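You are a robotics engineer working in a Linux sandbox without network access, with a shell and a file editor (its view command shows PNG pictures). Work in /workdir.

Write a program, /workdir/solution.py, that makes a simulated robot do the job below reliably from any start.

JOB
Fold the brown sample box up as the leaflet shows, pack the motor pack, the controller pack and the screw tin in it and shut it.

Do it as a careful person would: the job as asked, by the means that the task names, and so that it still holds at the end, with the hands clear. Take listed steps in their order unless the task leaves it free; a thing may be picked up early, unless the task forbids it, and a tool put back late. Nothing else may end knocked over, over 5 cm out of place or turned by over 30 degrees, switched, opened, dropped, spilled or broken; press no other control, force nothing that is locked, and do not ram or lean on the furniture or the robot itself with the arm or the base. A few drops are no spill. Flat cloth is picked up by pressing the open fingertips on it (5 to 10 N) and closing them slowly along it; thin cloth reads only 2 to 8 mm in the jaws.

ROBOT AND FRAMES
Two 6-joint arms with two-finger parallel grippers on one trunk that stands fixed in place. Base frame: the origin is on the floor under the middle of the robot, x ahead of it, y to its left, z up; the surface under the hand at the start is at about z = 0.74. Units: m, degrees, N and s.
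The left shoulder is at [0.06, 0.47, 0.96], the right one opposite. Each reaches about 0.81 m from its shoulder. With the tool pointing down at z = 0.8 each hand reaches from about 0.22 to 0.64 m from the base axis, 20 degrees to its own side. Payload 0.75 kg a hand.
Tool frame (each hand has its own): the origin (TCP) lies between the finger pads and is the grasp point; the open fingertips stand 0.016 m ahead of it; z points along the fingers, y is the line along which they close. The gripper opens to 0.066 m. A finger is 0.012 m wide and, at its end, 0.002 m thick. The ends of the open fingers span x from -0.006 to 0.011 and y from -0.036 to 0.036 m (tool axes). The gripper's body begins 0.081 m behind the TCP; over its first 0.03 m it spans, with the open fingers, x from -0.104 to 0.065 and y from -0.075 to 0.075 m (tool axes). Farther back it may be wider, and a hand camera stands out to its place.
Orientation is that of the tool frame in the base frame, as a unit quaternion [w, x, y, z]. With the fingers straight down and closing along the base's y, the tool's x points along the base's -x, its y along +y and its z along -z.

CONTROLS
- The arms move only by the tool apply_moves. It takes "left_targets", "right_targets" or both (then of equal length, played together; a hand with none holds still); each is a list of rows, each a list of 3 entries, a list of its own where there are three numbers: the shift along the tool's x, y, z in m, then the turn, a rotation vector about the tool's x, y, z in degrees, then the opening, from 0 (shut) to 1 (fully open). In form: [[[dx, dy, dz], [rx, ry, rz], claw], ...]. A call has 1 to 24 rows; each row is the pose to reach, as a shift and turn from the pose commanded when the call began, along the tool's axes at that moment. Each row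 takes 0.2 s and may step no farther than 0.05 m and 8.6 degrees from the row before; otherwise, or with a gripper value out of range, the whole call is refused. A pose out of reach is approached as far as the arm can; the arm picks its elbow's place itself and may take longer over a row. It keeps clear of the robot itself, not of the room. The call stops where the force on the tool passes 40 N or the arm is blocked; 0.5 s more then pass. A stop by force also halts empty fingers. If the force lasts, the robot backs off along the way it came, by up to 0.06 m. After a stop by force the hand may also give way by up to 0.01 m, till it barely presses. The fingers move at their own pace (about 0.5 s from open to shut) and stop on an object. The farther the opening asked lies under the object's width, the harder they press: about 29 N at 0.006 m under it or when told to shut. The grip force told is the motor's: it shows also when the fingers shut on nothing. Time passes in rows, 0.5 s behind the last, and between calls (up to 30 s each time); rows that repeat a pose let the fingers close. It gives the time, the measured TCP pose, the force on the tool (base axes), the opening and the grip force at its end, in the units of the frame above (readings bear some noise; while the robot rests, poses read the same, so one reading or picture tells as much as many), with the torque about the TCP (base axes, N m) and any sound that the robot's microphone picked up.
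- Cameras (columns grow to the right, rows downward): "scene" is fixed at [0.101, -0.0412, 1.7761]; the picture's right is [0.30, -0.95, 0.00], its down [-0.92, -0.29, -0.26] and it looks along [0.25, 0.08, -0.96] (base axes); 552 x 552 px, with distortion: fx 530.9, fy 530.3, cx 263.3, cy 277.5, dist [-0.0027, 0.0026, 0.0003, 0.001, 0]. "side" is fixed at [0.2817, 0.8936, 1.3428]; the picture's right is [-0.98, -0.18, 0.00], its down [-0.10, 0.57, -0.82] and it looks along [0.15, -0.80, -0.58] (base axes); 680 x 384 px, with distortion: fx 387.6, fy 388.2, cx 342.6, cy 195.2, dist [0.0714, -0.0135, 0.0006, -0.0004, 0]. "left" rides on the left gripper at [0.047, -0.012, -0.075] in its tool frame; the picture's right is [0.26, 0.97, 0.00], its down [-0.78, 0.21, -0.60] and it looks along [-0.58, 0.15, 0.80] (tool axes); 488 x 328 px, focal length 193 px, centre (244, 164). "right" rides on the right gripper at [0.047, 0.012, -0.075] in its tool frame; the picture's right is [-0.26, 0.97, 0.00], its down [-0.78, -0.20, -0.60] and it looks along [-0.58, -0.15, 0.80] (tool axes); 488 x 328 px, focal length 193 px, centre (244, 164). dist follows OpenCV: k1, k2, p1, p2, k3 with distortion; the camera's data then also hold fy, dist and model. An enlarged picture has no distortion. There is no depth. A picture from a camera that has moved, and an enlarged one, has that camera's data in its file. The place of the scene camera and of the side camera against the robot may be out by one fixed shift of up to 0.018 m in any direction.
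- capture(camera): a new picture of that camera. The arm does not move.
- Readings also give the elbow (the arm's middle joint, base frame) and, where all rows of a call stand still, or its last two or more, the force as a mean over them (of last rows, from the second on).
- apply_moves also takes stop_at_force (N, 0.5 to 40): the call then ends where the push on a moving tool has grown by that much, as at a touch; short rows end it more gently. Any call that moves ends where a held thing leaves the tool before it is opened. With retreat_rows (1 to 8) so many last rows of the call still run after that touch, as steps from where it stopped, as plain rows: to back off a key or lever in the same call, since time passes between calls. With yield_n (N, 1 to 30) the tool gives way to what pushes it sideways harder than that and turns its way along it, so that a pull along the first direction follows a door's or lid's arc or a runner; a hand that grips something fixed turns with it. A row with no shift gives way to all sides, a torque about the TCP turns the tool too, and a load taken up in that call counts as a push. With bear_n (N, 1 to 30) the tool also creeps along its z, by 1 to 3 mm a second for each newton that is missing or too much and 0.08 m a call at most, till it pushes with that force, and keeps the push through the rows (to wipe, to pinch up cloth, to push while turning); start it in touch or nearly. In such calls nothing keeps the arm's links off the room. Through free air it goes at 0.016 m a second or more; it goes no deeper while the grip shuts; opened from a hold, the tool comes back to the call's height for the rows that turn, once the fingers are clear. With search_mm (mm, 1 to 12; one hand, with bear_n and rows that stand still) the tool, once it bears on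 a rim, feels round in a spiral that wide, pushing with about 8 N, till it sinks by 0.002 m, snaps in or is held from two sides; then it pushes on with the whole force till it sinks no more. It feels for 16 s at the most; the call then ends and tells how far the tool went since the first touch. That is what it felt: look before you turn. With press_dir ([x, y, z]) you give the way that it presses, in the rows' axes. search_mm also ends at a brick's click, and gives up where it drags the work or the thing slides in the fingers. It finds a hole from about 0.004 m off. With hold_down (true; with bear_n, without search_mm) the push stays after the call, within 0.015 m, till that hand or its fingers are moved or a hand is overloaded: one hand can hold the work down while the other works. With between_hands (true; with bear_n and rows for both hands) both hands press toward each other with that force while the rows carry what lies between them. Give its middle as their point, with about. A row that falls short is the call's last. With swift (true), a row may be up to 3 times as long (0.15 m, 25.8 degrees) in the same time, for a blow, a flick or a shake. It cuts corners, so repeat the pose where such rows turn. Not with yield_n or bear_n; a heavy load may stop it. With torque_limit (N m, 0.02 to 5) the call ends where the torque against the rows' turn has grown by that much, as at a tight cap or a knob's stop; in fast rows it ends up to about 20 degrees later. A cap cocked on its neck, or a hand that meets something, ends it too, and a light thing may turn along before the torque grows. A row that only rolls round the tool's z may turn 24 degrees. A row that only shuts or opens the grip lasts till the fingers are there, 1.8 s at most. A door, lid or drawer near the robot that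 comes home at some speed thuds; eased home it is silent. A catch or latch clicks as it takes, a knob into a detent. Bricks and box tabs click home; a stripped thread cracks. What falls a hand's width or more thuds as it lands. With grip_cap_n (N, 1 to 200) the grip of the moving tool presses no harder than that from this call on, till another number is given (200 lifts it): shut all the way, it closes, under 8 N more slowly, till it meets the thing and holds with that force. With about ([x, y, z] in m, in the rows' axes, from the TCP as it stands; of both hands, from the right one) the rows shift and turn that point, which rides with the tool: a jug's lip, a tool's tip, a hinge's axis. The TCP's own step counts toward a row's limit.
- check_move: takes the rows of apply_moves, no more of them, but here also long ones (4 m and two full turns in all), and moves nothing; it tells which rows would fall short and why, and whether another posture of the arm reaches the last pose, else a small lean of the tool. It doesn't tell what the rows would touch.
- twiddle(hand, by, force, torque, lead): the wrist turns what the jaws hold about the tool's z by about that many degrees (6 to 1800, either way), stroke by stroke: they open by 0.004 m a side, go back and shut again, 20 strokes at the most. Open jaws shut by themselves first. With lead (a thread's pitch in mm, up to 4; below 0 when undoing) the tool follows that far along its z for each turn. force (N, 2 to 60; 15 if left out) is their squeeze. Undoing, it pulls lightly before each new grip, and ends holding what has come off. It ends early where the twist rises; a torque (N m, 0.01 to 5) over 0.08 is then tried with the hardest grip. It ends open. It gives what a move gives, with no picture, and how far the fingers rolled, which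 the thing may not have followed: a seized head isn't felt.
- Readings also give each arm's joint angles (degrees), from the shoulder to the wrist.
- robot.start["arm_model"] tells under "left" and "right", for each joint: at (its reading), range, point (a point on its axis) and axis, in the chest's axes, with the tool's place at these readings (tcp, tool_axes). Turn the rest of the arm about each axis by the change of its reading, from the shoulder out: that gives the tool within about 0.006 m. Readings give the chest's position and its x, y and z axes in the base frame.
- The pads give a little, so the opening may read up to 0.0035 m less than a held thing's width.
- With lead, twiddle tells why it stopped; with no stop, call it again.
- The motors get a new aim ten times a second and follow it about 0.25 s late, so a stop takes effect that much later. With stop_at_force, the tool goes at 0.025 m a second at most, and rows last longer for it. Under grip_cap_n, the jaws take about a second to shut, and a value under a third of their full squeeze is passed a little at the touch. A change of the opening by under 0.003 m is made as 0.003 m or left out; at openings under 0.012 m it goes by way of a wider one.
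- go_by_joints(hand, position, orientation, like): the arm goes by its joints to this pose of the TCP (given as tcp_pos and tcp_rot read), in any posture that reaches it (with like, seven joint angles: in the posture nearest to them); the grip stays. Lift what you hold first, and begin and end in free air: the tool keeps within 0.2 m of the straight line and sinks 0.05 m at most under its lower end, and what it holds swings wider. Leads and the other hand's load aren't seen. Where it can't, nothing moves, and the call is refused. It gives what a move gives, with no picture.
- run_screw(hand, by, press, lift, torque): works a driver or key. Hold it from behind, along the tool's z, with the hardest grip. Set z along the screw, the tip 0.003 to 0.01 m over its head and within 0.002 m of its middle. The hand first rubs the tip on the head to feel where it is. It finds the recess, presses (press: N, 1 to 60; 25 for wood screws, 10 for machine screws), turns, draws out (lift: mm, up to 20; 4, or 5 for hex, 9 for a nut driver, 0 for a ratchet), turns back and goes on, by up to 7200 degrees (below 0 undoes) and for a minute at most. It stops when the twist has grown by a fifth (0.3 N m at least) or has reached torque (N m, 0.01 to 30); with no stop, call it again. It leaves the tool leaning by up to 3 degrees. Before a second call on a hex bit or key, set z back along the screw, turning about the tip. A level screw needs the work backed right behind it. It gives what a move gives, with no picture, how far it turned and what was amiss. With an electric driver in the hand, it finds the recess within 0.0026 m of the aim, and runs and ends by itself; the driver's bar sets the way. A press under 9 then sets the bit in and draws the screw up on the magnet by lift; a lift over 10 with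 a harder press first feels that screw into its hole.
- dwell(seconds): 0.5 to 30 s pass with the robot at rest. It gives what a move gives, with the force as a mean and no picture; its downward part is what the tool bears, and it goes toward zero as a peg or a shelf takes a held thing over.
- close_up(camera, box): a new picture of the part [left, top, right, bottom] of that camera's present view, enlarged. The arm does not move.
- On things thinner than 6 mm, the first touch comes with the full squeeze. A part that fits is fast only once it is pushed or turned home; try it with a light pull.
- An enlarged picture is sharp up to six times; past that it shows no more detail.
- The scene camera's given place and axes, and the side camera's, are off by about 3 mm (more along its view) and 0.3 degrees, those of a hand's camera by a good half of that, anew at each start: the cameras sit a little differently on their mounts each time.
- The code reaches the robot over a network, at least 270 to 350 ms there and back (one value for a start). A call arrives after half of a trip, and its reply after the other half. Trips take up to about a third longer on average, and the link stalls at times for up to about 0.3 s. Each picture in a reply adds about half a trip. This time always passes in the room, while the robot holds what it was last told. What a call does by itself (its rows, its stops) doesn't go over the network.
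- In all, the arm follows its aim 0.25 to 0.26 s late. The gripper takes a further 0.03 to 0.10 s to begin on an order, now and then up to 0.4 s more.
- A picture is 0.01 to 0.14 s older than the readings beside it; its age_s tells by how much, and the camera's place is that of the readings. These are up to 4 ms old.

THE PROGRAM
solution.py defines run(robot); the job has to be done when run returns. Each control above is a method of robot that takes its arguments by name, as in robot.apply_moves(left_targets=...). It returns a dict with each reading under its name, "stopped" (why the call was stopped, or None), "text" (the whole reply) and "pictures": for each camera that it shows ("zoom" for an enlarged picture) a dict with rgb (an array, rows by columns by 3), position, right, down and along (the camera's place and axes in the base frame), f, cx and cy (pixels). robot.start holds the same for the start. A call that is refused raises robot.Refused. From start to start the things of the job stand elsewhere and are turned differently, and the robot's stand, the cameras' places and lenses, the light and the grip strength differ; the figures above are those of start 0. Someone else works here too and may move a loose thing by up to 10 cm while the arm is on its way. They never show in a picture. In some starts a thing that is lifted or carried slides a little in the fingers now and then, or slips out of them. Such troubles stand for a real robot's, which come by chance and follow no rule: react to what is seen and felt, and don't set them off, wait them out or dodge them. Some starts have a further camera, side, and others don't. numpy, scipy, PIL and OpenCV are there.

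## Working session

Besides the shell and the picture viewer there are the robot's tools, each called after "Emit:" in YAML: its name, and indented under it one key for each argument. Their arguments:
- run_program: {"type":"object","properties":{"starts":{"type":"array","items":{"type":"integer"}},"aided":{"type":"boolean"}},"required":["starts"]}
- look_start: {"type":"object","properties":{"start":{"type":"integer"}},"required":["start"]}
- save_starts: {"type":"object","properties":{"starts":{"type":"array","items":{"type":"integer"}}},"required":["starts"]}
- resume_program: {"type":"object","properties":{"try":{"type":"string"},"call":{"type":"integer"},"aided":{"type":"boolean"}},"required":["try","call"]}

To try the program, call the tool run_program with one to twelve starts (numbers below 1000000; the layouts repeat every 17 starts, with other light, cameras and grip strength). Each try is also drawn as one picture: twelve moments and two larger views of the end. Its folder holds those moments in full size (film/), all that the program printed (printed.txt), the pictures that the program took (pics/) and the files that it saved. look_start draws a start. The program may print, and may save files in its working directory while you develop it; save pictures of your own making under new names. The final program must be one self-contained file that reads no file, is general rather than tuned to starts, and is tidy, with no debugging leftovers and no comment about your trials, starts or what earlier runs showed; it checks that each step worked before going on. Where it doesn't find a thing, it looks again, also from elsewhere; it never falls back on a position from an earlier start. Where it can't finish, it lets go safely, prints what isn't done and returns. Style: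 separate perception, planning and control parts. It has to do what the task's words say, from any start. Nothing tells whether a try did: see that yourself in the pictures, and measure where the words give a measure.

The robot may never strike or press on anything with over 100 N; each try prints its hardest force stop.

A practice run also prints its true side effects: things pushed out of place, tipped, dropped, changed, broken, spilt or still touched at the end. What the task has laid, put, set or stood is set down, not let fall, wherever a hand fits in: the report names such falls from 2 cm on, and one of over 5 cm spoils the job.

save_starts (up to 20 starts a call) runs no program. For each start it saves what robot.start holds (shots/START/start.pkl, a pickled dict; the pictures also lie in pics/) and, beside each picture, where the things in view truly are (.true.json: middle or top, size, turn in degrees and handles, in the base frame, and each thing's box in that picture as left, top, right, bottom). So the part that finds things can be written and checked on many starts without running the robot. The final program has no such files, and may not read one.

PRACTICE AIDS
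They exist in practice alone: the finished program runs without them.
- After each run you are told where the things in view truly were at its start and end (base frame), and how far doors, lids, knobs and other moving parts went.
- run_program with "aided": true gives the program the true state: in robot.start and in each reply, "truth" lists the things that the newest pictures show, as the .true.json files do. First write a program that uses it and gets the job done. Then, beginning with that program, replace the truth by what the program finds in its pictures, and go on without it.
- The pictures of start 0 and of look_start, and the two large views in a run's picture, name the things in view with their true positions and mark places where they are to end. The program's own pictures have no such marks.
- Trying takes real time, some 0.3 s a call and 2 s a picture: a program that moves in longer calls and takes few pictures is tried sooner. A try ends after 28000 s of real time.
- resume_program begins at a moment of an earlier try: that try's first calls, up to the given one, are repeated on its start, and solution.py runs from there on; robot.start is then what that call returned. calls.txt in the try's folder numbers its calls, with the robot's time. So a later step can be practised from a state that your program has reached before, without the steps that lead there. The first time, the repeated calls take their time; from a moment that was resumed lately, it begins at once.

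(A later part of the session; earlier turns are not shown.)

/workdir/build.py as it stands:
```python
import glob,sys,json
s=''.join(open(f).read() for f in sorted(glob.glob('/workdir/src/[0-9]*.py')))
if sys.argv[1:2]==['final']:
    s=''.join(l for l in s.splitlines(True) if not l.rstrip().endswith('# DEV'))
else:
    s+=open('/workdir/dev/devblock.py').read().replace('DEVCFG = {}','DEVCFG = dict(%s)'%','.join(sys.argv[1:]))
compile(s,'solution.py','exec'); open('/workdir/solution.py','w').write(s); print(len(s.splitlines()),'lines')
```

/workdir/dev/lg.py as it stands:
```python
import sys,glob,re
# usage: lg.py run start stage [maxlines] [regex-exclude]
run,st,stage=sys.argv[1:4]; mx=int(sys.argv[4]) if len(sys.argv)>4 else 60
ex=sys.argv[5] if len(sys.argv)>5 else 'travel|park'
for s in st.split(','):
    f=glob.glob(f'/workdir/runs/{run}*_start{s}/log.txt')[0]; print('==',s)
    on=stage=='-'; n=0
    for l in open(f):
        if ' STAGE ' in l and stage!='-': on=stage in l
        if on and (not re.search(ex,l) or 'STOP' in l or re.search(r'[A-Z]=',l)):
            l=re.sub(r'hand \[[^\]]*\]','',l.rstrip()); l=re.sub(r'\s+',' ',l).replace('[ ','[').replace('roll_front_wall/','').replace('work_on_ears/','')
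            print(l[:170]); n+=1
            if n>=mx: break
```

Emit:
run_program:
  starts: [19,24,5,14,15,21,25,28]
  aided: true

```text
start 19: the program ran to its end; ended at 577 s after 265 calls; force stops 0; side effects: none; picture: runs/067_start19/film.png
truly, at the start (base frame, m): brown sample box middle [0.424, 0.049, 0.741], turned -10.0 degrees; motor pack middle [0.551, -0.141, 0.751], turned -167.0 degrees; brown sample box inside top [0.424, 0.05, 0.743], turned -10.0 degrees; controller pack middle [0.385, -0.208, 0.75], turned -7.0 degrees; screw tin middle [0.229, -0.073, 0.75], turned -1.0 degrees; brown sample box left side middle [0.31, 0.068, 0.741], turned to 0.0 degrees (shut 90.0, open 0.0); brown sample box left back ear middle [0.327, 0.168, 0.741], turned to 0.0 degrees (shut 90.0, open 0.0); brown sample box inner wall middle [0.398, -0.106, 0.741], turned to 0.0 degrees (shut 90.0, open 0.0); brown sample box back wall middle [0.441, 0.149, 0.741], turned to -0.0 degrees (shut 90.0, open 0.0); brown sample box left front ear middle [0.293, -0.033, 0.741], turned to -0.0 degrees (shut 90.0, open 0.0); brown sample box wall top middle [0.402, -0.079, 0.741], turned to -0.0 degrees (shut 90.0, open 0.0); brown sample box front wall middle [0.407, -0.051, 0.741], turned to -0.0 degrees (shut 90.0, open 0.0); brown sample box left lid wing middle [0.354, 0.264, 0.741], turned to 0.0 degrees (shut 90.0, open 0.0); brown sample box lid middle [0.457, 0.243, 0.741], turned to 0.0 degrees (shut 90.0, open 0.0); brown sample box right side middle [0.539, 0.029, 0.741], turned to 0.0 degrees (shut 90.0, open 0.0); brown sample box right back ear middle [0.555, 0.129, 0.741], turned to 0.0 degrees (shut 90.0, open 0.0)
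truly, at the end (base frame, m): brown sample box middle [0.387, -0.057, 0.742], turned 1.0 degrees; motor pack middle [0.551, -0.141, 0.751], turned -167.0 degrees; brown sample box inside top [0.387, -0.055, 0.743], turned 1.0 degrees; controller pack middle [0.533, -0.318, 0.75], turned -7.0 degrees; screw tin middle [0.229, -0.073, 0.75], turned -1.0 degrees
truly, parts that move: brown sample box left side turns from 90 (shut) to 0 (open) degrees: 0 at the start, 0 to 143.9 on the way, 89.2 at the end; brown sample box left back ear turns from 90 (shut) to 0 (open) degrees: 0 at the start, -20.2 to 143.5 on the way, 74.5 at the end; brown sample box inner wall turns from 90 (shut) to 0 (open) degrees: 0 at the start, 0 to 121.9 on the way, 90 at the end; brown sample box back wall turns from 90 (shut) to 0 (open) degrees: -0 at the start, -1.5 to 0.2 on the way, -0.1 at the end; brown sample box left front ear turns from 90 (shut) to 0 (open) degrees: -0 at the start, -20.2 to 144.4 on the way, 89.6 at the end; brown sample box wall top turns from 90 (shut) to 0 (open) degrees: -0 at the start, -0 to 89.2 on the way, 89.2 at the end; brown sample box front wall turns from 90 (shut) to 0 (open) degrees: -0 at the start, -0 to 90.6 on the way, 89.4 at the end; brown sample box left lid wing turns from 90 (shut) to 0 (open) degrees: 0 at the start, 0 to 0.1 on the way, 0.1 at the end
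Stopped: dev stop. Not done: ears tucked, near wing, far wing, flap, packing, lid.
END 5 FW=89 WT=89 IW=90 FS=89 FFE=90 FBE=77 NS=89 NFE=90 NBE=74 clock 577 real 1166 cpu 21

start 24: the program ran to its end; ended at 587 s after 258 calls; force stops 0; side effects: none; picture: runs/067_start24/film.png
truly, at the start (base frame, m): brown sample box middle [0.392, 0.152, 0.741], turned -21.0 degrees; motor pack middle [0.365, -0.085, 0.751], turned -7.0 degrees; brown sample box inside top [0.393, 0.153, 0.743], turned -21.0 degrees; controller pack middle [0.314, -0.202, 0.75], turned -84.0 degrees; screw tin middle [0.468, -0.184, 0.75], turned 43.0 degrees; brown sample box back wall middle [0.428, 0.246, 0.741], turned to -0.0 degrees (shut 90.0, open 0.0); brown sample box left side middle [0.284, 0.193, 0.741], turned to 0.0 degrees (shut 90.0, open 0.0); brown sample box left back ear middle [0.32, 0.287, 0.741], turned to 0.0 degrees (shut 90.0, open 0.0); brown sample box front wall middle [0.356, 0.057, 0.741], turned to -0.0 degrees (shut 90.0, open 0.0); brown sample box left front ear middle [0.247, 0.098, 0.741], turned to -0.0 degrees (shut 90.0, open 0.0); brown sample box right side middle [0.501, 0.11, 0.741], turned to 0.0 degrees (shut 90.0, open 0.0); brown sample box wall top middle [0.346, 0.031, 0.741], turned to -0.0 degrees (shut 90.0, open 0.0); brown sample box right back ear middle [0.536, 0.205, 0.741], turned to 0.0 degrees (shut 90.0, open 0.0); brown sample box lid middle [0.463, 0.336, 0.741], turned to 0.0 degrees (shut 90.0, open 0.0); brown sample box inner wall middle [0.336, 0.006, 0.741], turned to -0.0 degrees (shut 90.0, open 0.0); brown sample box left lid wing middle [0.365, 0.377, 0.741], turned to 0.0 degrees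 (shut 90.0, open 0.0)
truly, at the end (base frame, m): brown sample box middle [0.387, -0.065, 0.742], turned 0.0 degrees; motor pack middle [0.605, -0.316, 0.751], turned -8.0 degrees; brown sample box inside top [0.387, -0.063, 0.743], turned 0.0 degrees; controller pack middle [0.286, -0.315, 0.75], turned -83.0 degrees; screw tin middle [0.51, -0.3, 0.75], turned 43.0 degrees
truly, parts that move: brown sample box back wall turns from 90 (shut) to 0 (open) degrees: -0 at the start, -3 to 0.1 on the way, -0.1 at the end; brown sample box left side turns from 90 (shut) to 0 (open) degrees: 0 at the start, 0 to 141.9 on the way, 89.5 at the end; brown sample box left back ear turns from 90 (shut) to 0 (open) degrees: 0 at the start, -14.8 to 150.6 on the way, 80.3 at the end; brown sample box front wall turns from 90 (shut) to 0 (open) degrees: -0 at the start, -0 to 90.5 on the way, 89.4 at the end; brown sample box left front ear turns from 90 (shut) to 0 (open) degrees: -0 at the start, -14.9 to 140.1 on the way, 89.6 at the end; brown sample box right side turns from 90 (shut) to 0 (open) degrees: 0 at the start, 0 to 141.2 on the way, 89.5 at the end; brown sample box wall top turns from 90 (shut) to 0 (open) degrees: -0 at the start, -0 to 97.5 on the way, 92.6 at the end; brown sample box right back ear turns from 90 (shut) to 0 (open) degrees: 0 at the start, -13 to 143.2 on the way, 74.7 at the end
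Stopped: dev stop. Not done: ears tucked, near wing, far wing, flap, packing, lid.
END 5 FW=89 WT=93 IW=87 FS=90 FFE=90 FBE=75 NS=90 NFE=90 NBE=80 clock 587 real 1120 cpu 19

start 5: the program ran to its end; ended at 972 s after 453 calls; force stops 2, the hardest at 40 N; side effects: none; picture: runs/067_start5/film.png
truly, at the start (base frame, m): brown sample box middle [0.353, 0.166, 0.741], turned -17.0 degrees; motor pack middle [0.37, -0.113, 0.751], turned 161.0 degrees; brown sample box inside top [0.354, 0.168, 0.743], turned -17.0 degrees; controller pack middle [0.258, -0.218, 0.75], turned -52.0 degrees; screw tin middle [0.476, -0.113, 0.75], turned -93.0 degrees; brown sample box right front ear middle [0.435, 0.035, 0.741], turned to -0.0 degrees (shut 90.0, open 0.0); brown sample box inner wall middle [0.308, 0.016, 0.741], turned to -0.0 degrees (shut 90.0, open 0.0); brown sample box wall top middle [0.316, 0.043, 0.741], turned to -0.0 degrees (shut 90.0, open 0.0); brown sample box front wall middle [0.324, 0.069, 0.741], turned to -0.0 degrees (shut 90.0, open 0.0); brown sample box left side middle [0.242, 0.2, 0.741], turned to 0.0 degrees (shut 90.0, open 0.0); brown sample box left front ear middle [0.213, 0.101, 0.741], turned to -0.0 degrees (shut 90.0, open 0.0); brown sample box right side middle [0.465, 0.133, 0.741], turned to 0.0 degrees (shut 90.0, open 0.0); brown sample box back wall middle [0.382, 0.263, 0.741], turned to -0.0 degrees (shut 90.0, open 0.0); brown sample box left back ear middle [0.271, 0.296, 0.741], turned to 0.0 degrees (shut 90.0, open 0.0); brown sample box right back ear middle [0.493, 0.23, 0.741], turned to 0.0 degrees (shut 90.0, open 0.0); leaflet middle [0.624, 0.213, 0.873], turned -98.0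 degrees
truly, at the end (base frame, m): brown sample box middle [0.382, -0.034, 0.742], turned -4.0 degrees; motor pack middle [0.593, -0.286, 0.751], turned 159.0 degrees; brown sample box inside top [0.382, -0.032, 0.743], turned -4.0 degrees; controller pack middle [0.483, -0.314, 0.75], turned -46.0 degrees; screw tin middle [0.544, -0.182, 0.75], turned -93.0 degrees
truly, parts that move: brown sample box right front ear turns from 90 (shut) to 0 (open) degrees: -0 at the start, -10.6 to 142.9 on the way, 89.6 at the end; brown sample box inner wall turns from 90 (shut) to 0 (open) degrees: -0 at the start, -0 to 108.7 on the way, 86.5 at the end; brown sample box wall top turns from 90 (shut) to 0 (open) degrees: -0 at the start, -0 to 97.4 on the way, 92.7 at the end; brown sample box front wall turns from 90 (shut) to 0 (open) degrees: -0 at the start, -0.1 to 90.5 on the way, 89.4 at the end; brown sample box left side turns from 90 (shut) to 0 (open) degrees: 0 at the start, 0 to 141.9 on the way, 90.1 at the end; brown sample box left front ear turns from 90 (shut) to 0 (open) degrees: -0 at the start, -15 to 144.3 on the way, 89.6 at the end; brown sample box right side turns from 90 (shut) to 0 (open) degrees: 0 at the start, 0 to 141.6 on the way, 89.8 at the end; brown sample box back wall turns from 90 (shut) to 0 (open) degrees: -0 at the start, -1 to 0.7 on the way, 0 at the end
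front wall, attempt 1: a move was stopped in row 1 (left hand): the force on the tool passed its limit at 40 N (the readings are from after the stop);
front wall, attempt 2: a move was stopped in row 2 (left hand): the force on the tool passed its limit at 40 N (the readings are from after the stop);
front wall, attempt 3: the tabs have not clicked into their slots
front wall, attempt 4: the tabs have not clicked into their slots
Stopped: 4 attempts have failed. Not done: front wall, ears tucked, near wing, far wing, flap, packing, lid.
END 4 FW=89 WT=93 IW=86 FS=90 FFE=90 FBE=73 NS=90 NFE=90 NBE=74 nw_=1 clock 972 real 1942 cpu 27

start 14: the program ran to its end; ended at 727 s after 327 calls; force stops 0; side effects: none; picture: runs/067_start14/film.png
truly, at the start (base frame, m): brown sample box middle [0.365, 0.207, 0.741], turned -7.0 degrees; motor pack middle [0.312, -0.144, 0.751], turned -65.0 degrees; brown sample box inside top [0.365, 0.209, 0.743], turned -7.0 degrees; controller pack middle [0.229, -0.003, 0.75], turned 15.0 degrees; screw tin middle [0.4, -0.082, 0.75], turned -4.0 degrees; brown sample box inner wall middle [0.345, 0.052, 0.741], turned to -0.0 degrees (shut 90.0, open 0.0); brown sample box wall top middle [0.349, 0.079, 0.741], turned to -0.0 degrees (shut 90.0, open 0.0); brown sample box front wall middle [0.352, 0.107, 0.741], turned to -0.0 degrees (shut 90.0, open 0.0); brown sample box lid middle [0.39, 0.403, 0.741], turned to 0.0 degrees (shut 90.0, open 0.0); brown sample box back wall middle [0.378, 0.308, 0.741], turned to -0.0 degrees (shut 90.0, open 0.0); brown sample box right lid wing middle [0.495, 0.393, 0.741], turned to 0.0 degrees (shut 90.0, open 0.0); brown sample box right back ear middle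 [0.493, 0.293, 0.741], turned to 0.0 degrees (shut 90.0, open 0.0); brown sample box right front ear middle [0.467, 0.091, 0.741], turned to -0.0 degrees (shut 90.0, open 0.0); leaflet middle [0.622, 0.197, 0.873], turned -102.0 degrees; brown sample box lid flap middle [0.402, 0.494, 0.741], turned to 0.0 degrees (shut 90.0, open 0.0); brown sample box left front ear middle [0.237, 0.12, 0.741], turned to -0.0 degrees (shut 90.0, open 0.0)
truly, at the end (base frame, m): brown sample box middle [0.362, -0.014, 0.742], turned -6.0 degrees; motor pack middle [0.482, -0.292, 0.751], turned -64.0 degrees; brown sample box inside top [0.363, -0.012, 0.743], turned -6.0 degrees; controller pack middle [0.282, -0.28, 0.75], turned 15.0 degrees; screw tin middle [0.566, -0.207, 0.75], turned -4.0 degrees
truly, parts that move: brown sample box inner wall turns from 90 (shut) to 0 (open) degrees: -0 at the start, -0 to 117.3 on the way, 99.4 at the end; brown sample box wall top turns from 90 (shut) to 0 (open) degrees: -0 at the start, -0 to 79.7 on the way, 79.7 at the end; brown sample box front wall turns from 90 (shut) to 0 (open) degrees: -0 at the start, -0.1 to 90.6 on the way, 89.5 at the end; brown sample box lid turns from 90 (shut) to 0 (open) degrees: 0 at the start, 0 to 0.5 on the way, 0 at the end; brown sample box back wall turns from 90 (shut) to 0 (open) degrees: -0 at the start, -0.9 to 0.5 on the way, -0 at the end; brown sample box right lid wing turns from 90 (shut) to 0 (open) degrees: 0 at the start, 0 to 1 on the way, 1 at the end; brown sample box right back ear turns from 90 (shut) to 0 (open) degrees: 0 at the start, -3.4 to 148.6 on the way, 77.2 at the end; brown sample box right front ear turns from 90 (shut) to 0 (open) degrees: -0 at the start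, -3.4 to 144.2 on the way, 89.6 at the end
front wall, attempt 1: the finger is caught on the front wall
Stopped: dev stop. Not done: ears tucked, near wing, far wing, flap, packing, lid.
END 5 FW=90 WT=80 IW=99 FS=89 FFE=90 FBE=77 fw_=1 NS=89 NFE=90 NBE=69 clock 727 real 1455 cpu 20

start 15: the program ran to its end; ended at 546 s after 251 calls; force stops 0; side effects: none; picture: runs/067_start15/film.png
truly, at the start (base frame, m): brown sample box middle [0.349, 0.119, 0.741], turned -23.0 degrees; motor pack middle [0.581, -0.173, 0.751], turned -161.0 degrees; brown sample box inside top [0.35, 0.121, 0.743], turned -23.0 degrees; controller pack middle [0.461, -0.292, 0.75], turned 41.0 degrees; screw tin middle [0.278, -0.151, 0.75], turned 115.0 degrees; brown sample box right front ear middle [0.416, -0.021, 0.741], turned to -0.0 degrees (shut 90.0, open 0.0); brown sample box front wall middle [0.309, 0.026, 0.741], turned to -0.0 degrees (shut 90.0, open 0.0); brown sample box inner wall middle [0.288, -0.025, 0.741], turned to -0.0 degrees (shut 90.0, open 0.0); brown sample box wall top middle [0.298, 0.0, 0.741], turned to -0.0 degrees (shut 90.0, open 0.0); brown sample box left front ear middle [0.202, 0.071, 0.741], turned to -0.0 degrees (shut 90.0, open 0.0); brown sample box left side middle [0.243, 0.165, 0.741], turned to 0.0 degrees (shut 90.0, open 0.0); brown sample box right side middle [0.456, 0.073, 0.741], turned to 0.0 degrees (shut 90.0, open 0.0); brown sample box back wall middle [0.389, 0.212, 0.741], turned to -0.0 degrees (shut 90.0, open 0.0); brown sample box left back ear middle [0.283, 0.257, 0.741], turned to 0.0 degrees (shut 90.0, open 0.0); brown sample box right back ear middle [0.496, 0.166, 0.741],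 turned to 0.0 degrees (shut 90.0, open 0.0); brown sample box lid middle [0.427, 0.3, 0.741], turned to 0.0 degrees (shut 90.0, open 0.0)
truly, at the end (base frame, m): brown sample box middle [0.386, -0.065, 0.742], turned 0.0 degrees; motor pack middle [0.581, -0.173, 0.751], turned -161.0 degrees; brown sample box inside top [0.386, -0.064, 0.743], turned 0.0 degrees; controller pack middle [0.488, -0.353, 0.75], turned 41.0 degrees; screw tin middle [0.303, -0.305, 0.75], turned 116.0 degrees
truly, parts that move: brown sample box right front ear turns from 90 (shut) to 0 (open) degrees: -0 at the start, -2.5 to 144.2 on the way, 89.6 at the end; brown sample box front wall turns from 90 (shut) to 0 (open) degrees: -0 at the start, -0.1 to 90.5 on the way, 89.4 at the end; brown sample box inner wall turns from 90 (shut) to 0 (open) degrees: -0 at the start, -0 to 109.7 on the way, 87.3 at the end; brown sample box wall top turns from 90 (shut) to 0 (open) degrees: -0 at the start, -0 to 97.4 on the way, 91.9 at the end; brown sample box left front ear turns from 90 (shut) to 0 (open) degrees: -0 at the start, -15.7 to 143.9 on the way, 89.6 at the end; brown sample box left side turns from 90 (shut) to 0 (open) degrees: 0 at the start, 0 to 142.1 on the way, 90.1 at the end; brown sample box right side turns from 90 (shut) to 0 (open) degrees: 0 at the start, 0 to 135.6 on the way, 89.5 at the end; brown sample box back wall turns from 90 (shut) to 0 (open) degrees: -0 at the start, -0.4 to 0.1 on the way, -0 at the end
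Stopped: dev stop. Not done: ears tucked, near wing, far wing, flap, packing, lid.
END 5 FW=89 WT=92 IW=87 FS=90 FFE=90 FBE=75 NS=90 NFE=90 NBE=75 clock 546 real 1088 cpu 19

start 21: the program ran to its end; ended at 782 s after 336 calls; force stops 0; side effects: none; picture: runs/067_start21/film.png
truly, at the start (base frame, m): brown sample box middle [0.37, 0.271, 0.741], turned 29.0 degrees; motor pack middle [0.489, -0.022, 0.751], turned -13.0 degrees; brown sample box inside top [0.369, 0.273, 0.743], turned 29.0 degrees; controller pack middle [0.274, -0.028, 0.75], turned -138.0 degrees; screw tin middle [0.519, 0.089, 0.75], turned -34.0 degrees; brown sample box back wall middle [0.321, 0.36, 0.741], turned to -0.0 degrees (shut 90.0, open 0.0); brown sample box front wall middle [0.419, 0.182, 0.741], turned to -0.0 degrees (shut 90.0, open 0.0); brown sample box left side middle [0.268, 0.215, 0.741], turned to 0.0 degrees (shut 90.0, open 0.0); brown sample box right side middle [0.472, 0.327, 0.741], turned to 0.0 degrees (shut 90.0, open 0.0); brown sample box wall top middle [0.432, 0.158, 0.741], turned to -0.0 degrees (shut 90.0, open 0.0); brown sample box left back ear middle [0.22, 0.304, 0.741], turned to 0.0 degrees (shut 90.0, open 0.0); brown sample box right back ear middle [0.423, 0.415, 0.741], turned to 0.0 degrees (shut 90.0, open 0.0); brown sample box left front ear middle [0.318, 0.126, 0.741], turned to -0.0 degrees (shut 90.0, open 0.0); brown sample box right front ear middle [0.521, 0.237, 0.741], turned to -0.0 degrees (shut 90.0, open 0.0); brown sample box inner wall middle [0.445, 0.134, 0.741], turned to -0.0 degrees (shut 90.0, open 0.0); brown sample box lid middle [0.275, 0.444, 0.741], turned to -0.0 degrees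 (shut 90.0, open 0.0)
truly, at the end (base frame, m): brown sample box middle [0.388, -0.055, 0.742], turned -1.0 degrees; motor pack middle [0.558, -0.093, 0.751], turned -13.0 degrees; brown sample box inside top [0.388, -0.053, 0.743], turned -1.0 degrees; controller pack middle [0.571, -0.212, 0.75], turned -138.0 degrees; screw tin middle [0.614, -0.153, 0.75], turned -172.0 degrees
truly, parts that move: brown sample box back wall turns from 90 (shut) to 0 (open) degrees: -0 at the start, -0.9 to 0.1 on the way, -0.1 at the end; brown sample box front wall turns from 90 (shut) to 0 (open) degrees: -0 at the start, -0.1 to 90.7 on the way, 89.4 at the end; brown sample box left side turns from 90 (shut) to 0 (open) degrees: 0 at the start, 0 to 134.4 on the way, 90.1 at the end; brown sample box right side turns from 90 (shut) to 0 (open) degrees: 0 at the start, 0 to 139.6 on the way, 89.5 at the end; brown sample box wall top turns from 90 (shut) to 0 (open) degrees: -0 at the start, -0 to 97.3 on the way, 92.6 at the end; brown sample box left back ear turns from 90 (shut) to 0 (open) degrees: 0 at the start, -1.3 to 144.5 on the way, 77.2 at the end; brown sample box right back ear turns from 90 (shut) to 0 (open) degrees: 0 at the start, -10.2 to 142.4 on the way, 75.1 at the end; brown sample box left front ear turns from 90 (shut) to 0 (open) degrees: -0 at the start, -1.4 to 145.4 on the way, 89.6 at the end
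Stopped: dev stop. Not done: ears tucked, near wing, far wing, flap, packing, lid.
END 5 FW=89 WT=93 IW=87 FS=90 FFE=90 FBE=75 NS=90 NFE=90 NBE=77 clock 782 real 1421 cpu 21

start 25: the program ran to its end; ended at 595 s after 262 calls; force stops 0; side effects: none; picture: runs/067_start25/film.png
truly, at the start (base frame, m): brown sample box middle [0.352, 0.165, 0.741], turned 9.0 degrees; motor pack middle [0.347, -0.057, 0.751], turned -176.0 degrees; brown sample box inside top [0.352, 0.167, 0.743], turned 9.0 degrees; controller pack middle [0.206, -0.045, 0.75], turned -88.0 degrees; screw tin middle [0.555, -0.002, 0.75], turned -38.0 degrees; brown sample box inner wall middle [0.378, 0.011, 0.741], turned to -0.0 degrees (shut 90.0, open 0.0); brown sample box back wall middle [0.336, 0.265, 0.741], turned to -0.0 degrees (shut 90.0, open 0.0); brown sample box wall top middle [0.373, 0.038, 0.741], turned to -0.0 degrees (shut 90.0, open 0.0); brown sample box right side middle [0.467, 0.184, 0.741], turned to 0.0 degrees (shut 90.0, open 0.0); brown sample box right back ear middle [0.45, 0.283, 0.741], turned to 0.0 degrees (shut 90.0, open 0.0); brown sample box left front ear middle [0.254, 0.045, 0.741], turned to -0.0 degrees (shut 90.0, open 0.0); brown sample box front wall middle [0.369, 0.065, 0.741], turned to -0.0 degrees (shut 90.0, open 0.0); brown sample box left side middle [0.238, 0.146, 0.741], turned to 0.0 degrees (shut 90.0, open 0.0); brown sample box left back ear middle [0.222, 0.246, 0.741], turned to 0.0 degrees (shut 90.0, open 0.0); brown sample box lid middle [0.32, 0.36, 0.741], turned to 0.0 degrees (shut 90.0, open 0.0); brown sample box right front ear middle [0.483, 0.083, 0.741], turned to -0.0 degrees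 (shut 90.0, open 0.0)
truly, at the end (base frame, m): brown sample box middle [0.385, -0.058, 0.742], turned 6.0 degrees; motor pack middle [0.594, -0.271, 0.751], turned -176.0 degrees; brown sample box inside top [0.385, -0.057, 0.743], turned 6.0 degrees; controller pack middle [0.265, -0.269, 0.75], turned -133.0 degrees; screw tin middle [0.555, -0.002, 0.75], turned -38.0 degrees
truly, parts that move: brown sample box inner wall turns from 90 (shut) to 0 (open) degrees: -0 at the start, -0 to 108.9 on the way, 85.6 at the end; brown sample box back wall turns from 90 (shut) to 0 (open) degrees: -0 at the start, -0.5 to 0.1 on the way, -0.1 at the end; brown sample box wall top turns from 90 (shut) to 0 (open) degrees: -0 at the start, -0 to 97.4 on the way, 93.6 at the end; brown sample box right side turns from 90 (shut) to 0 (open) degrees: 0 at the start, 0 to 138 on the way, 89.6 at the end; brown sample box right back ear turns from 90 (shut) to 0 (open) degrees: 0 at the start, -3.7 to 143 on the way, 75.1 at the end; brown sample box left front ear turns from 90 (shut) to 0 (open) degrees: -0 at the start, -14.3 to 143.9 on the way, 89.6 at the end; brown sample box front wall turns from 90 (shut) to 0 (open) degrees: -0 at the start, -0.1 to 90.5 on the way, 89.4 at the end; brown sample box left side turns from 90 (shut) to 0 (open) degrees: 0 at the start, 0 to 141.4 on the way, 89.9 at the end
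Stopped: dev stop. Not done: ears tucked, near wing, far wing, flap, packing, lid.
END 5 FW=89 WT=94 IW=86 FS=90 FFE=90 FBE=75 NS=90 NFE=90 NBE=76 clock 594 real 1171 cpu 20

start 28: the program ran to its end; ended at 655 s after 288 calls; force stops 0; side effects: none; picture: runs/067_start28/film.png
truly, at the start (base frame, m): brown sample box middle [0.338, 0.142, 0.741], turned -15.0 degrees; motor pack middle [0.405, -0.126, 0.751], turned 13.0 degrees; brown sample box inside top [0.338, 0.143, 0.743], turned -15.0 degrees; controller pack middle [0.542, 0.067, 0.75], turned -169.0 degrees; screw tin middle [0.23, -0.119, 0.75], turned -78.0 degrees; brown sample box back wall middle [0.365, 0.239, 0.741], turned to -0.0 degrees (shut 90.0, open 0.0); brown sample box right back ear middle [0.476, 0.208, 0.741], turned to 0.0 degrees (shut 90.0, open 0.0); brown sample box right side middle [0.45, 0.111, 0.741], turned to 0.0 degrees (shut 90.0, open 0.0); brown sample box lid middle [0.39, 0.332, 0.741], turned to 0.0 degrees (shut 90.0, open 0.0); brown sample box right lid wing middle [0.493, 0.307, 0.741], turned to 0.0 degrees (shut 90.0, open 0.0); brown sample box left back ear middle [0.253, 0.269, 0.741], turned to 0.0 degrees (shut 90.0, open 0.0); brown sample box left side middle [0.226, 0.172, 0.741], turned to 0.0 degrees (shut 90.0, open 0.0); brown sample box front wall middle [0.311, 0.044, 0.741], turned to -0.0 degrees (shut 90.0, open 0.0); brown sample box inner wall middle [0.297, -0.01, 0.741], turned to -0.0 degrees (shut 90.0, open 0.0); brown sample box left lid wing middle [0.289, 0.363, 0.741], turned to 0.0 degrees (shut 90.0, open 0.0); brown sample box right front ear middle [0.423, 0.012, 0.741], turned to -0.0 degrees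 (shut 90.0, open 0.0)
truly, at the end (base frame, m): brown sample box middle [0.392, -0.057, 0.742], turned 0.0 degrees; motor pack middle [0.523, -0.315, 0.751], turned 15.0 degrees; brown sample box inside top [0.392, -0.056, 0.743], turned 0.0 degrees; controller pack middle [0.292, -0.316, 0.75], turned 145.0 degrees; screw tin middle [0.23, -0.119, 0.75], turned -78.0 degrees
truly, parts that move: brown sample box back wall turns from 90 (shut) to 0 (open) degrees: -0 at the start, -0.7 to 0.1 on the way, -0 at the end; brown sample box right back ear turns from 90 (shut) to 0 (open) degrees: 0 at the start, -3.8 to 145 on the way, 75.5 at the end; brown sample box right side turns from 90 (shut) to 0 (open) degrees: 0 at the start, 0 to 135.5 on the way, 89.1 at the end; brown sample box lid turns from 90 (shut) to 0 (open) degrees: 0 at the start, -0.1 to 0.2 on the way, -0 at the end; brown sample box right lid wing turns from 90 (shut) to 0 (open) degrees: 0 at the start, 0 to 0.1 on the way, 0.1 at the end; brown sample box left back ear turns from 90 (shut) to 0 (open) degrees: 0 at the start, -3.8 to 147.2 on the way, 79.5 at the end; brown sample box left side turns from 90 (shut) to 0 (open) degrees: 0 at the start, 0 to 137.4 on the way, 89.9 at the end; brown sample box front wall turns from 90 (shut) to 0 (open) degrees: -0 at the start, -0 to 90.7 on the way, 89.5 at the end
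front wall, attempt 1: the finger is caught on the front wall
Stopped: dev stop. Not done: ears tucked, near wing, far wing, flap, packing, lid.
END 5 FW=90 WT=79 IW=100 FS=89 FFE=90 FBE=76 NS=90 NFE=90 NBE=80 clock 654 real 1263 cpu 21
```

```bash
cd /workdir; ls; ls runs | tail -20; wc -l src/*; python3 build.py; python3 dev/lg.py 067 14,28,5 "front wall" 60 travel
```

```text
build.py
dev
pics
runs
shots
solution.py
src
start0
tools_truth.py
v
066_start17
066_start18
066_start19
066_start20
066_start21
066_start22
066_start23
066_start24
066_start25
066_start27
066_start28
066_start31
067_start14
067_start15
067_start19
067_start21
067_start24
067_start25
067_start28
067_start5
   210 src/0_common.py
   122 src/1_arm.py
   641 src/2_perception.py
   496 src/3_paths.py
   345 src/4_planner.py
   330 src/5_control.py
   609 src/6_job.py
  2753 total
2874 lines
== 14
208 STAGE front wall clock 454.6 real 884 cpu 17
214 LOOK [0.377 -0.016 1.492] vs true [-2.2 -5.9] -0.5 tilt 0 367/372 []
215 lift/stand r lag [1 -2 -3] F [2 2 -1] op 65.0/0
216 lift/stand r lag [0 -2 -2] F [3 3 18] op 65.4/1
217 lift/stand r lag [0 -2 -2] F [4 4 26] op 65.8/2
218 fold_up/lift r lag [0 -3 -2] F [1 1 22] op 58.4/9
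219 fold_up/lift r lag [-1 -4 -3] F [-7 -12 29] op 55.8/5 WT=16 IW=18
220 fold_up/lift r lag [0 -4 -2] F [-5 -10 26] op 53.6/7 WT=14 IW=38
221 lift/release r lag [-2 -3 -2] F [1 4 4] op 64.6/0 WT=2 IW=15
222 lift/release r lag [-1 -2 -2] F [2 2 -2] op 64.4/0
223 LOOK [0.375 -0.018 1.402] vs true [-2.7 -5.7] -0.6 tilt 0 269/272 [('inner wall', 22, 15.2)]
224 withdraw r lag [1 -1 1] F [0 0 -3] op 64.4/0
228 LOOK [0.375 -0.018 1.386] vs true [-2.8 -5.7] -0.6 tilt 0 318/333 []
229 pinch/grip l lag [0 2 -2] F [-2 3 2] op 12.1/0
230 pinch/shut l lag [3 1 -1] F [-1 2 1] op 1.9/30 NS=90
231 hold l lag [3 1 -2] F [0 0 13] op 1.9/30
236 LOOK [0.38 -0.017 2.159] vs true [-2.2 -5.5] -0.8 tilt 0 337/384 []
237 approach/hover r lag [-1 1 -1] F [-2 -1 2] op 0.0/22
238 lift r lag [7 -6 -2] F [1 -3 -2] op 0.0/21 FW=36 WT=16 IW=38 NFE=84
239 lift r lag [0 1 0] F [-4 -3 2] op 60.5/0 FW=84 WT=10 IW=28 FS=72 FFE=87 NFE=89
240 over r lag [9 -2 5] F [6 2 1] op 45.0/4 FW=90 WT=28 IW=37 FS=81 FFE=93
241 down r lag [12 4 17] F [5 4 6] op 35.8/1 FW=86 WT=59 IW=61 FS=85 FFE=89
241 front wall, attempt 1: the finger is caught on the front wall
242 clear_hands/withdraw r lag [2 -2 0] F [0 0 -2] op 51.8/0 FW=50 WT=28 IW=30 FS=76 FFE=77 NFE=87
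243 clear_hands/withdraw l lag [3 3 -1] F [-1 1 -3] op 17.8/0 NS=78 NFE=77 NBE=69
246 LOOK [0.384 -0.015 3.661] vs true [-2.1 -5.4] -0.3 tilt 0 254/256 [('front wall', 63, 48.6), ('inner wall', 35, 29.5)]
247 check screw tin 0.8474
247 check controller pack 0.8054
247 check motor pack 0.8247
251 LOOK [0.384 -0.015 3.732] vs true [-1.9 -5.4] -0.3 tilt 0 299/328 []
252 pinch/grip l lag [0 1 1] F [-2 2 1] op 11.8/0
253 pinch/shut l lag [2 0 2] F [-1 2 2] op 2.2/16 FW=48 NS=89 NFE=86
254 make_room/move_box l lag [0 2 1] F [2 -4 -2] op 2.2/16
255 move_box/leave l lag [-1 1 0] F [1 2 -3] op 30.2/0 NS=78 NFE=76
257 LOOK [0.362 -0.02 -4.213] vs true [-2.6 -4.8] -0.2 tilt 0 328/356 []
261 LOOK [0.362 -0.02 -4.221] vs true [-2.7 -4.8] -0.2 tilt 0 321/342 []
262 pinch/grip l lag [-4 -1 -1] F [-2 3 1] op 12.2/0
263 pinch/shut l lag [-2 -1 -1] F [-2 2 0] op 2.0/24 NS=89 NFE=86
264 hold l lag [-2 -1 -1] F [1 -1 12] op 2.0/25
268 LOOK [0.362 -0.021 -4.767] vs true [-2.1 -5.1] -0.8 tilt 0 296/351 []
269 approach/hover r lag [-2 1 -1] F [2 1 -2] op 0.0/22
270 lift r lag [3 -1 -1] F [-1 -1 -2] op 0.0/22 FW=54
271 lift r lag [-2 1 0] F [-4 -2 2] op 60.2/0 FW=73 WT=34 IW=34 FS=72 FFE=83 NFE=88
272 over r lag [4 -1 1] F [6 1 0] op 44.3/2 FW=83 WT=44 IW=44 FS=89 FFE=89
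273 down r lag [5 2 5] F [1 2 2] op 36.5/1 WT=65 IW=69
274 round r lag [3 -2 1] F [-2 -2 5] op 31.9/1 FW=85 IW=78
275 round r lag [3 -5 -3] F [-1 -3 1] op 23.3/4 FW=88 IW=92
276 close r lag [7 -5 0] F [-2 -4 0] op 14.5/3 IW=105
277 pinch_double_wall/sink r lag [1 -3 -1] F [-5 -8 11] op 25.7/0 WT=61 IW=99 FS=87
278 pinch_double_wall/pinch r lag [2 -2 -2] F [6 5 0] op 8.5/22 FW=90 WT=64 IW=116
279 pinch_double_wall/shut r lag [1 -1 -3] F [5 5 -5] op 8.5/22
279 TRUE [('wall top', 63.1, 0), ('inner wall', 116.6, 0)] tilt 0
280 leave l lag [-3 0 -2] F [0 0 -3] op 30.0/0
283 seat_tabs/touch l lag [0 0 -1] F [0 0 1] op 0.0/24
284 seat_tabs/press l lag [-1 1 -1] F [0 -5 26] op 0.0/25
285 seat_tabs/shut r lag [1 -1 0] F [3 3 -7] op 8.5/21
285 TRUE [('wall top', 62.8, 0), ('inner wall', 116.9, 0)] tilt 1
286 seat_tabs/shut r lag [1 -1 0] F [2 2 -5] op 8.5/22
286 TRUE [('wall top', 62.8, 0), ('inner wall', 116.9, 0)] tilt 1
287 seat_tabs/shut r lag [1 -1 0] F [3 3 -6] op 8.5/21
== 28
210 STAGE front wall clock 460.6 real 870 cpu 18
216 LOOK [0.393 -0.06 0.792] vs true [-1.1 -1. ] -0.2 tilt 0 375/386 []
217 lift/stand r lag [2 0 -1] F [1 0 1] op 66.1/0
218 lift/stand r lag [2 0 0] F [1 2 18] op 66.1/0
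219 lift/stand r lag [2 0 0] F [3 3 31] op 66.1/0
220 fold_up/lift r lag [1 -1 0] F [0 -1 27] op 61.6/9
221 fold_up/lift r lag [0 -3 -1] F [-6 -11 28] op 55.3/8 WT=15 IW=17
222 fold_up/lift r lag [0 -4 -1] F [-7 -12 30] op 53.2/5 WT=11 IW=40
223 lift/release r lag [1 0 0] F [5 4 6] op 64.4/1 WT=0 IW=16
224 lift/release r lag [0 -1 0] F [2 1 -3] op 64.4/0
225 LOOK [0.392 -0.06 0.658] vs true [-0.5 -1.2] -0.3 tilt 0 257/265 [('inner wall', 16, 16.2)]
226 withdraw r lag [2 1 0] F [0 1 -2] op 64.4/0
230 LOOK [0.392 -0.06 0.625] vs true [-0.8 -1.4] -0.4 tilt 0 327/342 []
231 pinch/grip l lag [-2 -2 -1] F [0 1 1] op 11.5/0
232 pinch/shut l lag [0 -2 -1] F [-2 4 2] op 1.8/33 NS=90
233 hold l lag [0 -2 -1] F [1 -2 14] op 1.8/33
238 LOOK [0.392 -0.061 0.383] vs true [-1.3 -1.3] 0.4 tilt 0 344/348 []
239 lift r lag [5 -8 -2] F [0 -4 -2] op 0.0/26 FW=29 WT=15 IW=48 NS=87 NFE=79
240 lift r lag [0 -1 1] F [-5 -2 3] op 59.8/1 FW=83 WT=6 IW=32 FS=72 FFE=87 NS=89 NFE=89
241 over r lag [7 -4 6] F [4 -2 3] op 44.8/1 FW=91 WT=25 IW=44 FS=79 FFE=94 NFE=96
242 down r lag [14 6 28] F [1 1 4] op 37.8/1 WT=20 IW=78 FS=80 FFE=91 NFE=90 STOP stopped in row 8 (right hand): the held thing left the tool; the commanded pose is now t
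243 down l lag [1 2 -2] F [2 -4 3] op 1.8/33 | r lag [13 5 24] F [2 0 23] op 36.0/3 FW=89 IW=91
243 front wall, attempt 1: the finger is caught on the front wall
244 clear_hands/withdraw r lag [-1 -3 -4] F [-1 0 -3] op 52.2/0 FW=50 WT=11 IW=49 FS=76 FFE=76 NFE=87
245 clear_hands/withdraw l lag [-1 1 -3] F [0 1 -2] op 17.8/0 NS=78 NFE=77
248 LOOK [0.393 -0.057 0.676] vs true [-1.8 -0.8] -0.3 tilt 0 238/244 [('front wall', 48, 49.9), ('inner wall', 64, 48.9)]
252 LOOK [0.394 -0.057 0.741] vs true [-1.4 -0.7] -0.3 tilt 0 329/371 []
253 pinch/grip l lag [0 0 -1] F [-3 4 1] op 11.9/0
254 pinch/shut l lag [2 0 0] F [-2 3 2] op 1.8/33 FW=48 NS=89 NFE=86
255 hold l lag [2 0 -1] F [0 0 14] op 1.8/33
259 LOOK [0.395 -0.058 0.46 ] vs true [-1.6 -0.7] 0.5 tilt 0 283/307 []
260 approach/hover r lag [2 1 -2] F [0 0 1] op 0.0/26
261 lift r lag [4 -2 -1] F [0 -2 -2] op 0.0/26 FW=58 FS=74 FFE=78
262 lift r lag [0 1 2] F [-6 -2 3] op 59.8/1 FW=84 WT=14 IW=64 FS=72 FFE=95 NFE=89
263 over r lag [7 0 2] F [6 1 -1] op 45.1/2 FW=87 WT=17 IW=73 FS=89 FFE=89
264 down r lag [7 3 7] F [4 4 2] op 35.0/0 FW=85 WT=23 IW=113
265 round r lag [4 0 -1] F [-3 -1 4] op 32.5/1 FW=88 WT=20 IW=123
266 round r lag [4 -4 -3] F [0 1 2] op 23.1/3 FW=90 IW=134 STOP stopped in row 1 (right hand): the held thing left the tool; the commanded pose is now the measured one
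267 round l lag [-2 2 -1] F [3 -4 8] op 1.8/33 | r lag [-1 -2 -4] F [6 4 -1] op 23.1/3
268 close r lag [1 -3 -2] F [-4 -3 0] op 15.0/9 WT=40 IW=128
269 pinch_double_wall/sink r lag [-3 -2 0] F [-8 -7 15] op 24.5/1 WT=30
270 pinch_double_wall/pinch r lag [-2 4 0] F [3 3 1] op 19.6/29 WT=34
271 pinch_double_wall/shut r lag [-2 1 -2] F [4 5 -3] op 8.4/33 WT=58 IW=122
271 TRUE [('wall top', 57.5, 0), ('inner wall', 121.8, 0)] tilt 0
272 leave l lag [-2 1 -1] F [0 0 -2] op 29.7/0
275 seat_tabs/touch l lag [-1 -1 0] F [1 -1 1] op 0.0/26
276 seat_tabs/press l lag [-1 1 -1] F [2 -3 26] op 0.0/26 WT=59 IW=120
277 seat_tabs/shut r lag [-1 -3 -1] F [0 0 -7] op 8.8/9 WT=61 IW=118
277 TRUE [('wall top', 61.0, 0), ('inner wall', 118.5, 0)] tilt 0
278 seat_tabs/shut r lag [-1 -3 -1] F [3 2 -6] op 9.1/7 WT=65 IW=115
278 TRUE [('wall top', 64.9, 0), ('inner wall', 114.9, 0)] tilt 0
279 seat_tabs/shut r lag [-1 -2 -1] F [2 3 -5] op 9.1/4 WT=80 IW=101 heard: click, click
279 TRUE [('wall top', 79.5, 0), ('inner wall', 100.9, 0)] tilt 0
280 seat_tabs/leave r lag [1 -1 -3] F [1 0 -2] op 26.2/0
281 seat_tabs/leave l lag [-1 -2 1] F [0 0 -2] op 0.0/26
283 LOOK [0.39 -0.058 -0.279] vs true [-1.8 -1.3] -0.3 tilt 0 230/245 [('front wall', 91, 89.5)]
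== 5
212 STAGE front wall clock 437.1 real 871 cpu 18
218 LOOK [0.371 -0.039 0.372] vs true [7.1 0.5] 0.4 tilt 0 337/341 []
219 lift/stand r lag [1 0 0] F [0 1 2] op 64.3/0
220 lift/stand r lag [-1 -1 -2] F [1 1 20] op 64.3/0
221 lift/stand r lag [0 -1 -2] F [2 2 29] op 64.3/0
222 fold_up/lift r lag [0 -2 -2] F [-2 -4 26] op 59.8/7
223 fold_up/lift r lag [-1 -3 -2] F [-7 -13 28] op 55.3/6 WT=15 IW=18
224 fold_up/lift r lag [-1 -2 -2] F [-8 -13 29] op 53.5/5 IW=35
225 lift/release r lag [0 0 -2] F [3 4 5] op 65.9/1 WT=1 IW=13
226 lift/release r lag [0 -1 -3] F [1 2 -2] op 65.7/0
227 LOOK [0.372 -0.036 0.032] vs true [7.3 0.6] 0.0 tilt 0 246/249 [('inner wall', 13, 12.9)]
228 withdraw r lag [2 0 -2] F [0 -1 -3] op 65.7/0
232 LOOK [0.372 -0.037 0.063] vs true [7.2 0.1] 0.1 tilt 0 306/317 []
233 pinch/grip l lag [-1 2 -2] F [-3 2 2] op 12.1/0
234 pinch/shut l lag [1 1 -1] F [0 2 0] op 2.0/27 NS=90
235 hold l lag [1 1 -2] F [-2 2 16] op 2.0/27
240 LOOK [0.374 -0.038 0.341] vs true [6.9 -0.2] 0.3 tilt 0 342/358 []
241 approach/hover r lag [0 1 0] F [-2 0 2] op 0.0/21
242 lift r lag [5 -5 0] F [0 -2 -2] op 0.0/21 FW=30 WT=26 IW=39 NFE=82
243 lift r lag [-1 1 1] F [-4 -2 4] op 60.5/0 FW=80 WT=18 IW=28 FS=71 FFE=86 NFE=89
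244 over r lag [6 0 6] F [6 1 0] op 45.4/3 FW=90 WT=30 IW=38 FS=90 FFE=90
245 down r lag [8 4 12] F [4 4 4] op 35.5/2 FW=85 WT=76 IW=48 FS=88
246 round r lag [5 -2 4] F [-1 -2 5] op 32.8/2 FW=87 WT=89
247 round r lag [5 -4 1] F [-2 -4 4] op 25.0/4 WT=96 FS=90
248 close r lag [7 -4 4] F [0 -4 2] op 18.2/17 IW=62
249 pinch_double_wall/sink r lag [1 -2 -2] F [-4 -5 7] op 27.2/5
250 pinch_double_wall/pinch r lag [1 -3 -2] F [4 3 -3] op 12.8/13 FW=90 WT=70 IW=106
251 pinch_double_wall/shut r lag [1 -3 -1] F [5 4 -4] op 8.6/15 WT=72 IW=109
251 TRUE [('wall top', 71.5, 0), ('inner wall', 108.7, 0)] tilt 1
252 leave l lag [0 3 -2] F [0 0 -2] op 29.9/0
255 seat_tabs/touch l lag [0 0 -1] F [-1 3 2] op 0.0/21
256 seat_tabs/press l lag [0 -1 0] F [-1 1 25] op 0.0/21 WT=77 IW=104
257 seat_tabs/shut r lag [1 -3 1] F [1 2 -6] op 8.6/15 WT=80 IW=100 heard: click, click
257 TRUE [('wall top', 80.3, 0), ('inner wall', 100.2, 0)] tilt 2
258 seat_tabs/leave r lag [1 -3 1] F [0 0 0] op 25.7/0 WT=91 IW=88 STOP stopped in row 1 (left hand): the force on the tool passed its limit at 40 N (the readings are fro
258 front wall, attempt 1: a move was stopped in row 1 (left hand): the force on the tool passed its limit at 40 N (the readings are from after the stop); the commanded p
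259 clear_hands/withdraw r lag [2 -1 -2] F [0 0 -2] op 41.8/0
260 clear_hands/withdraw l lag [-1 2 -5] F [-1 -1 -3] op 16.0/0
264 LOOK [0.368 -0.04 -0.886] vs true [7.1 0.8] 0.1 tilt 0 166/218 [('front wall', 91, 89.4), ('inner wall', 25, 88.5)]
270 LOOK [0.368 -0.04 -0.893] vs true [7. 0.8] 0.1 tilt 0 211/360 []
271 pinch/grip l lag [-1 1 1] F [-3 3 1] op 12.1/0
272 pinch/shut l lag [0 1 1] F [0 2 1] op 2.0/27
273 hold l lag [1 1 1] F [-2 1 14] op 2.0/28
277 LOOK [0.369 -0.041 -0.95 ] vs true [6.7 -0. ] 0.1 tilt 0 265/369 []
278 lift r lag [0 0 1] F [-2 -1 2] op 2.0/0
279 lift r lag [0 2 1] F [-4 -1 2] op 59.9/0
280 over r lag [3 0 0] F [6 1 -3] op 46.4/1
281 down r lag [1 1 1] F [3 2 1] op 36.2/1
282 round r lag [-2 -1 -4] F [-4 -2 1] op 31.5/0
283 round r lag [0 -2 -4] F [-3 -4 0] op 24.7/0
284 close r lag [3 -2 0] F [-4 -5 1] op 14.0/0
285 pinch_double_wall/sink r lag [-4 -2 -2] F [-6 -7 9] op 25.6/0
286 pinch_double_wall/pinch r lag [-2 1 -2] F [2 3 -2] op 8.8/10
287 pinch_double_wall/shut r lag [-2 2 -3] F [4 3 -6] op 8.3/27
287 TRUE [('wall top', 91.2, 0), ('inner wall', 89.5, 0)] tilt 1
288 leave l lag [-1 1 1] F [0 0 -2] op 30.1/0
291 seat_tabs/touch l lag [-2 1 -1] F [0 3 2] op 0.0/21
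292 seat_tabs/press l lag [-2 2 -2] F [0 1 26] op 0.0/22
293 seat_tabs/shut r lag [1 1 2] F [2 0 -6] op 8.8/8
293 TRUE [('wall top', 91.5, 0), ('inner wall', 89.0, 0)] tilt 3
```

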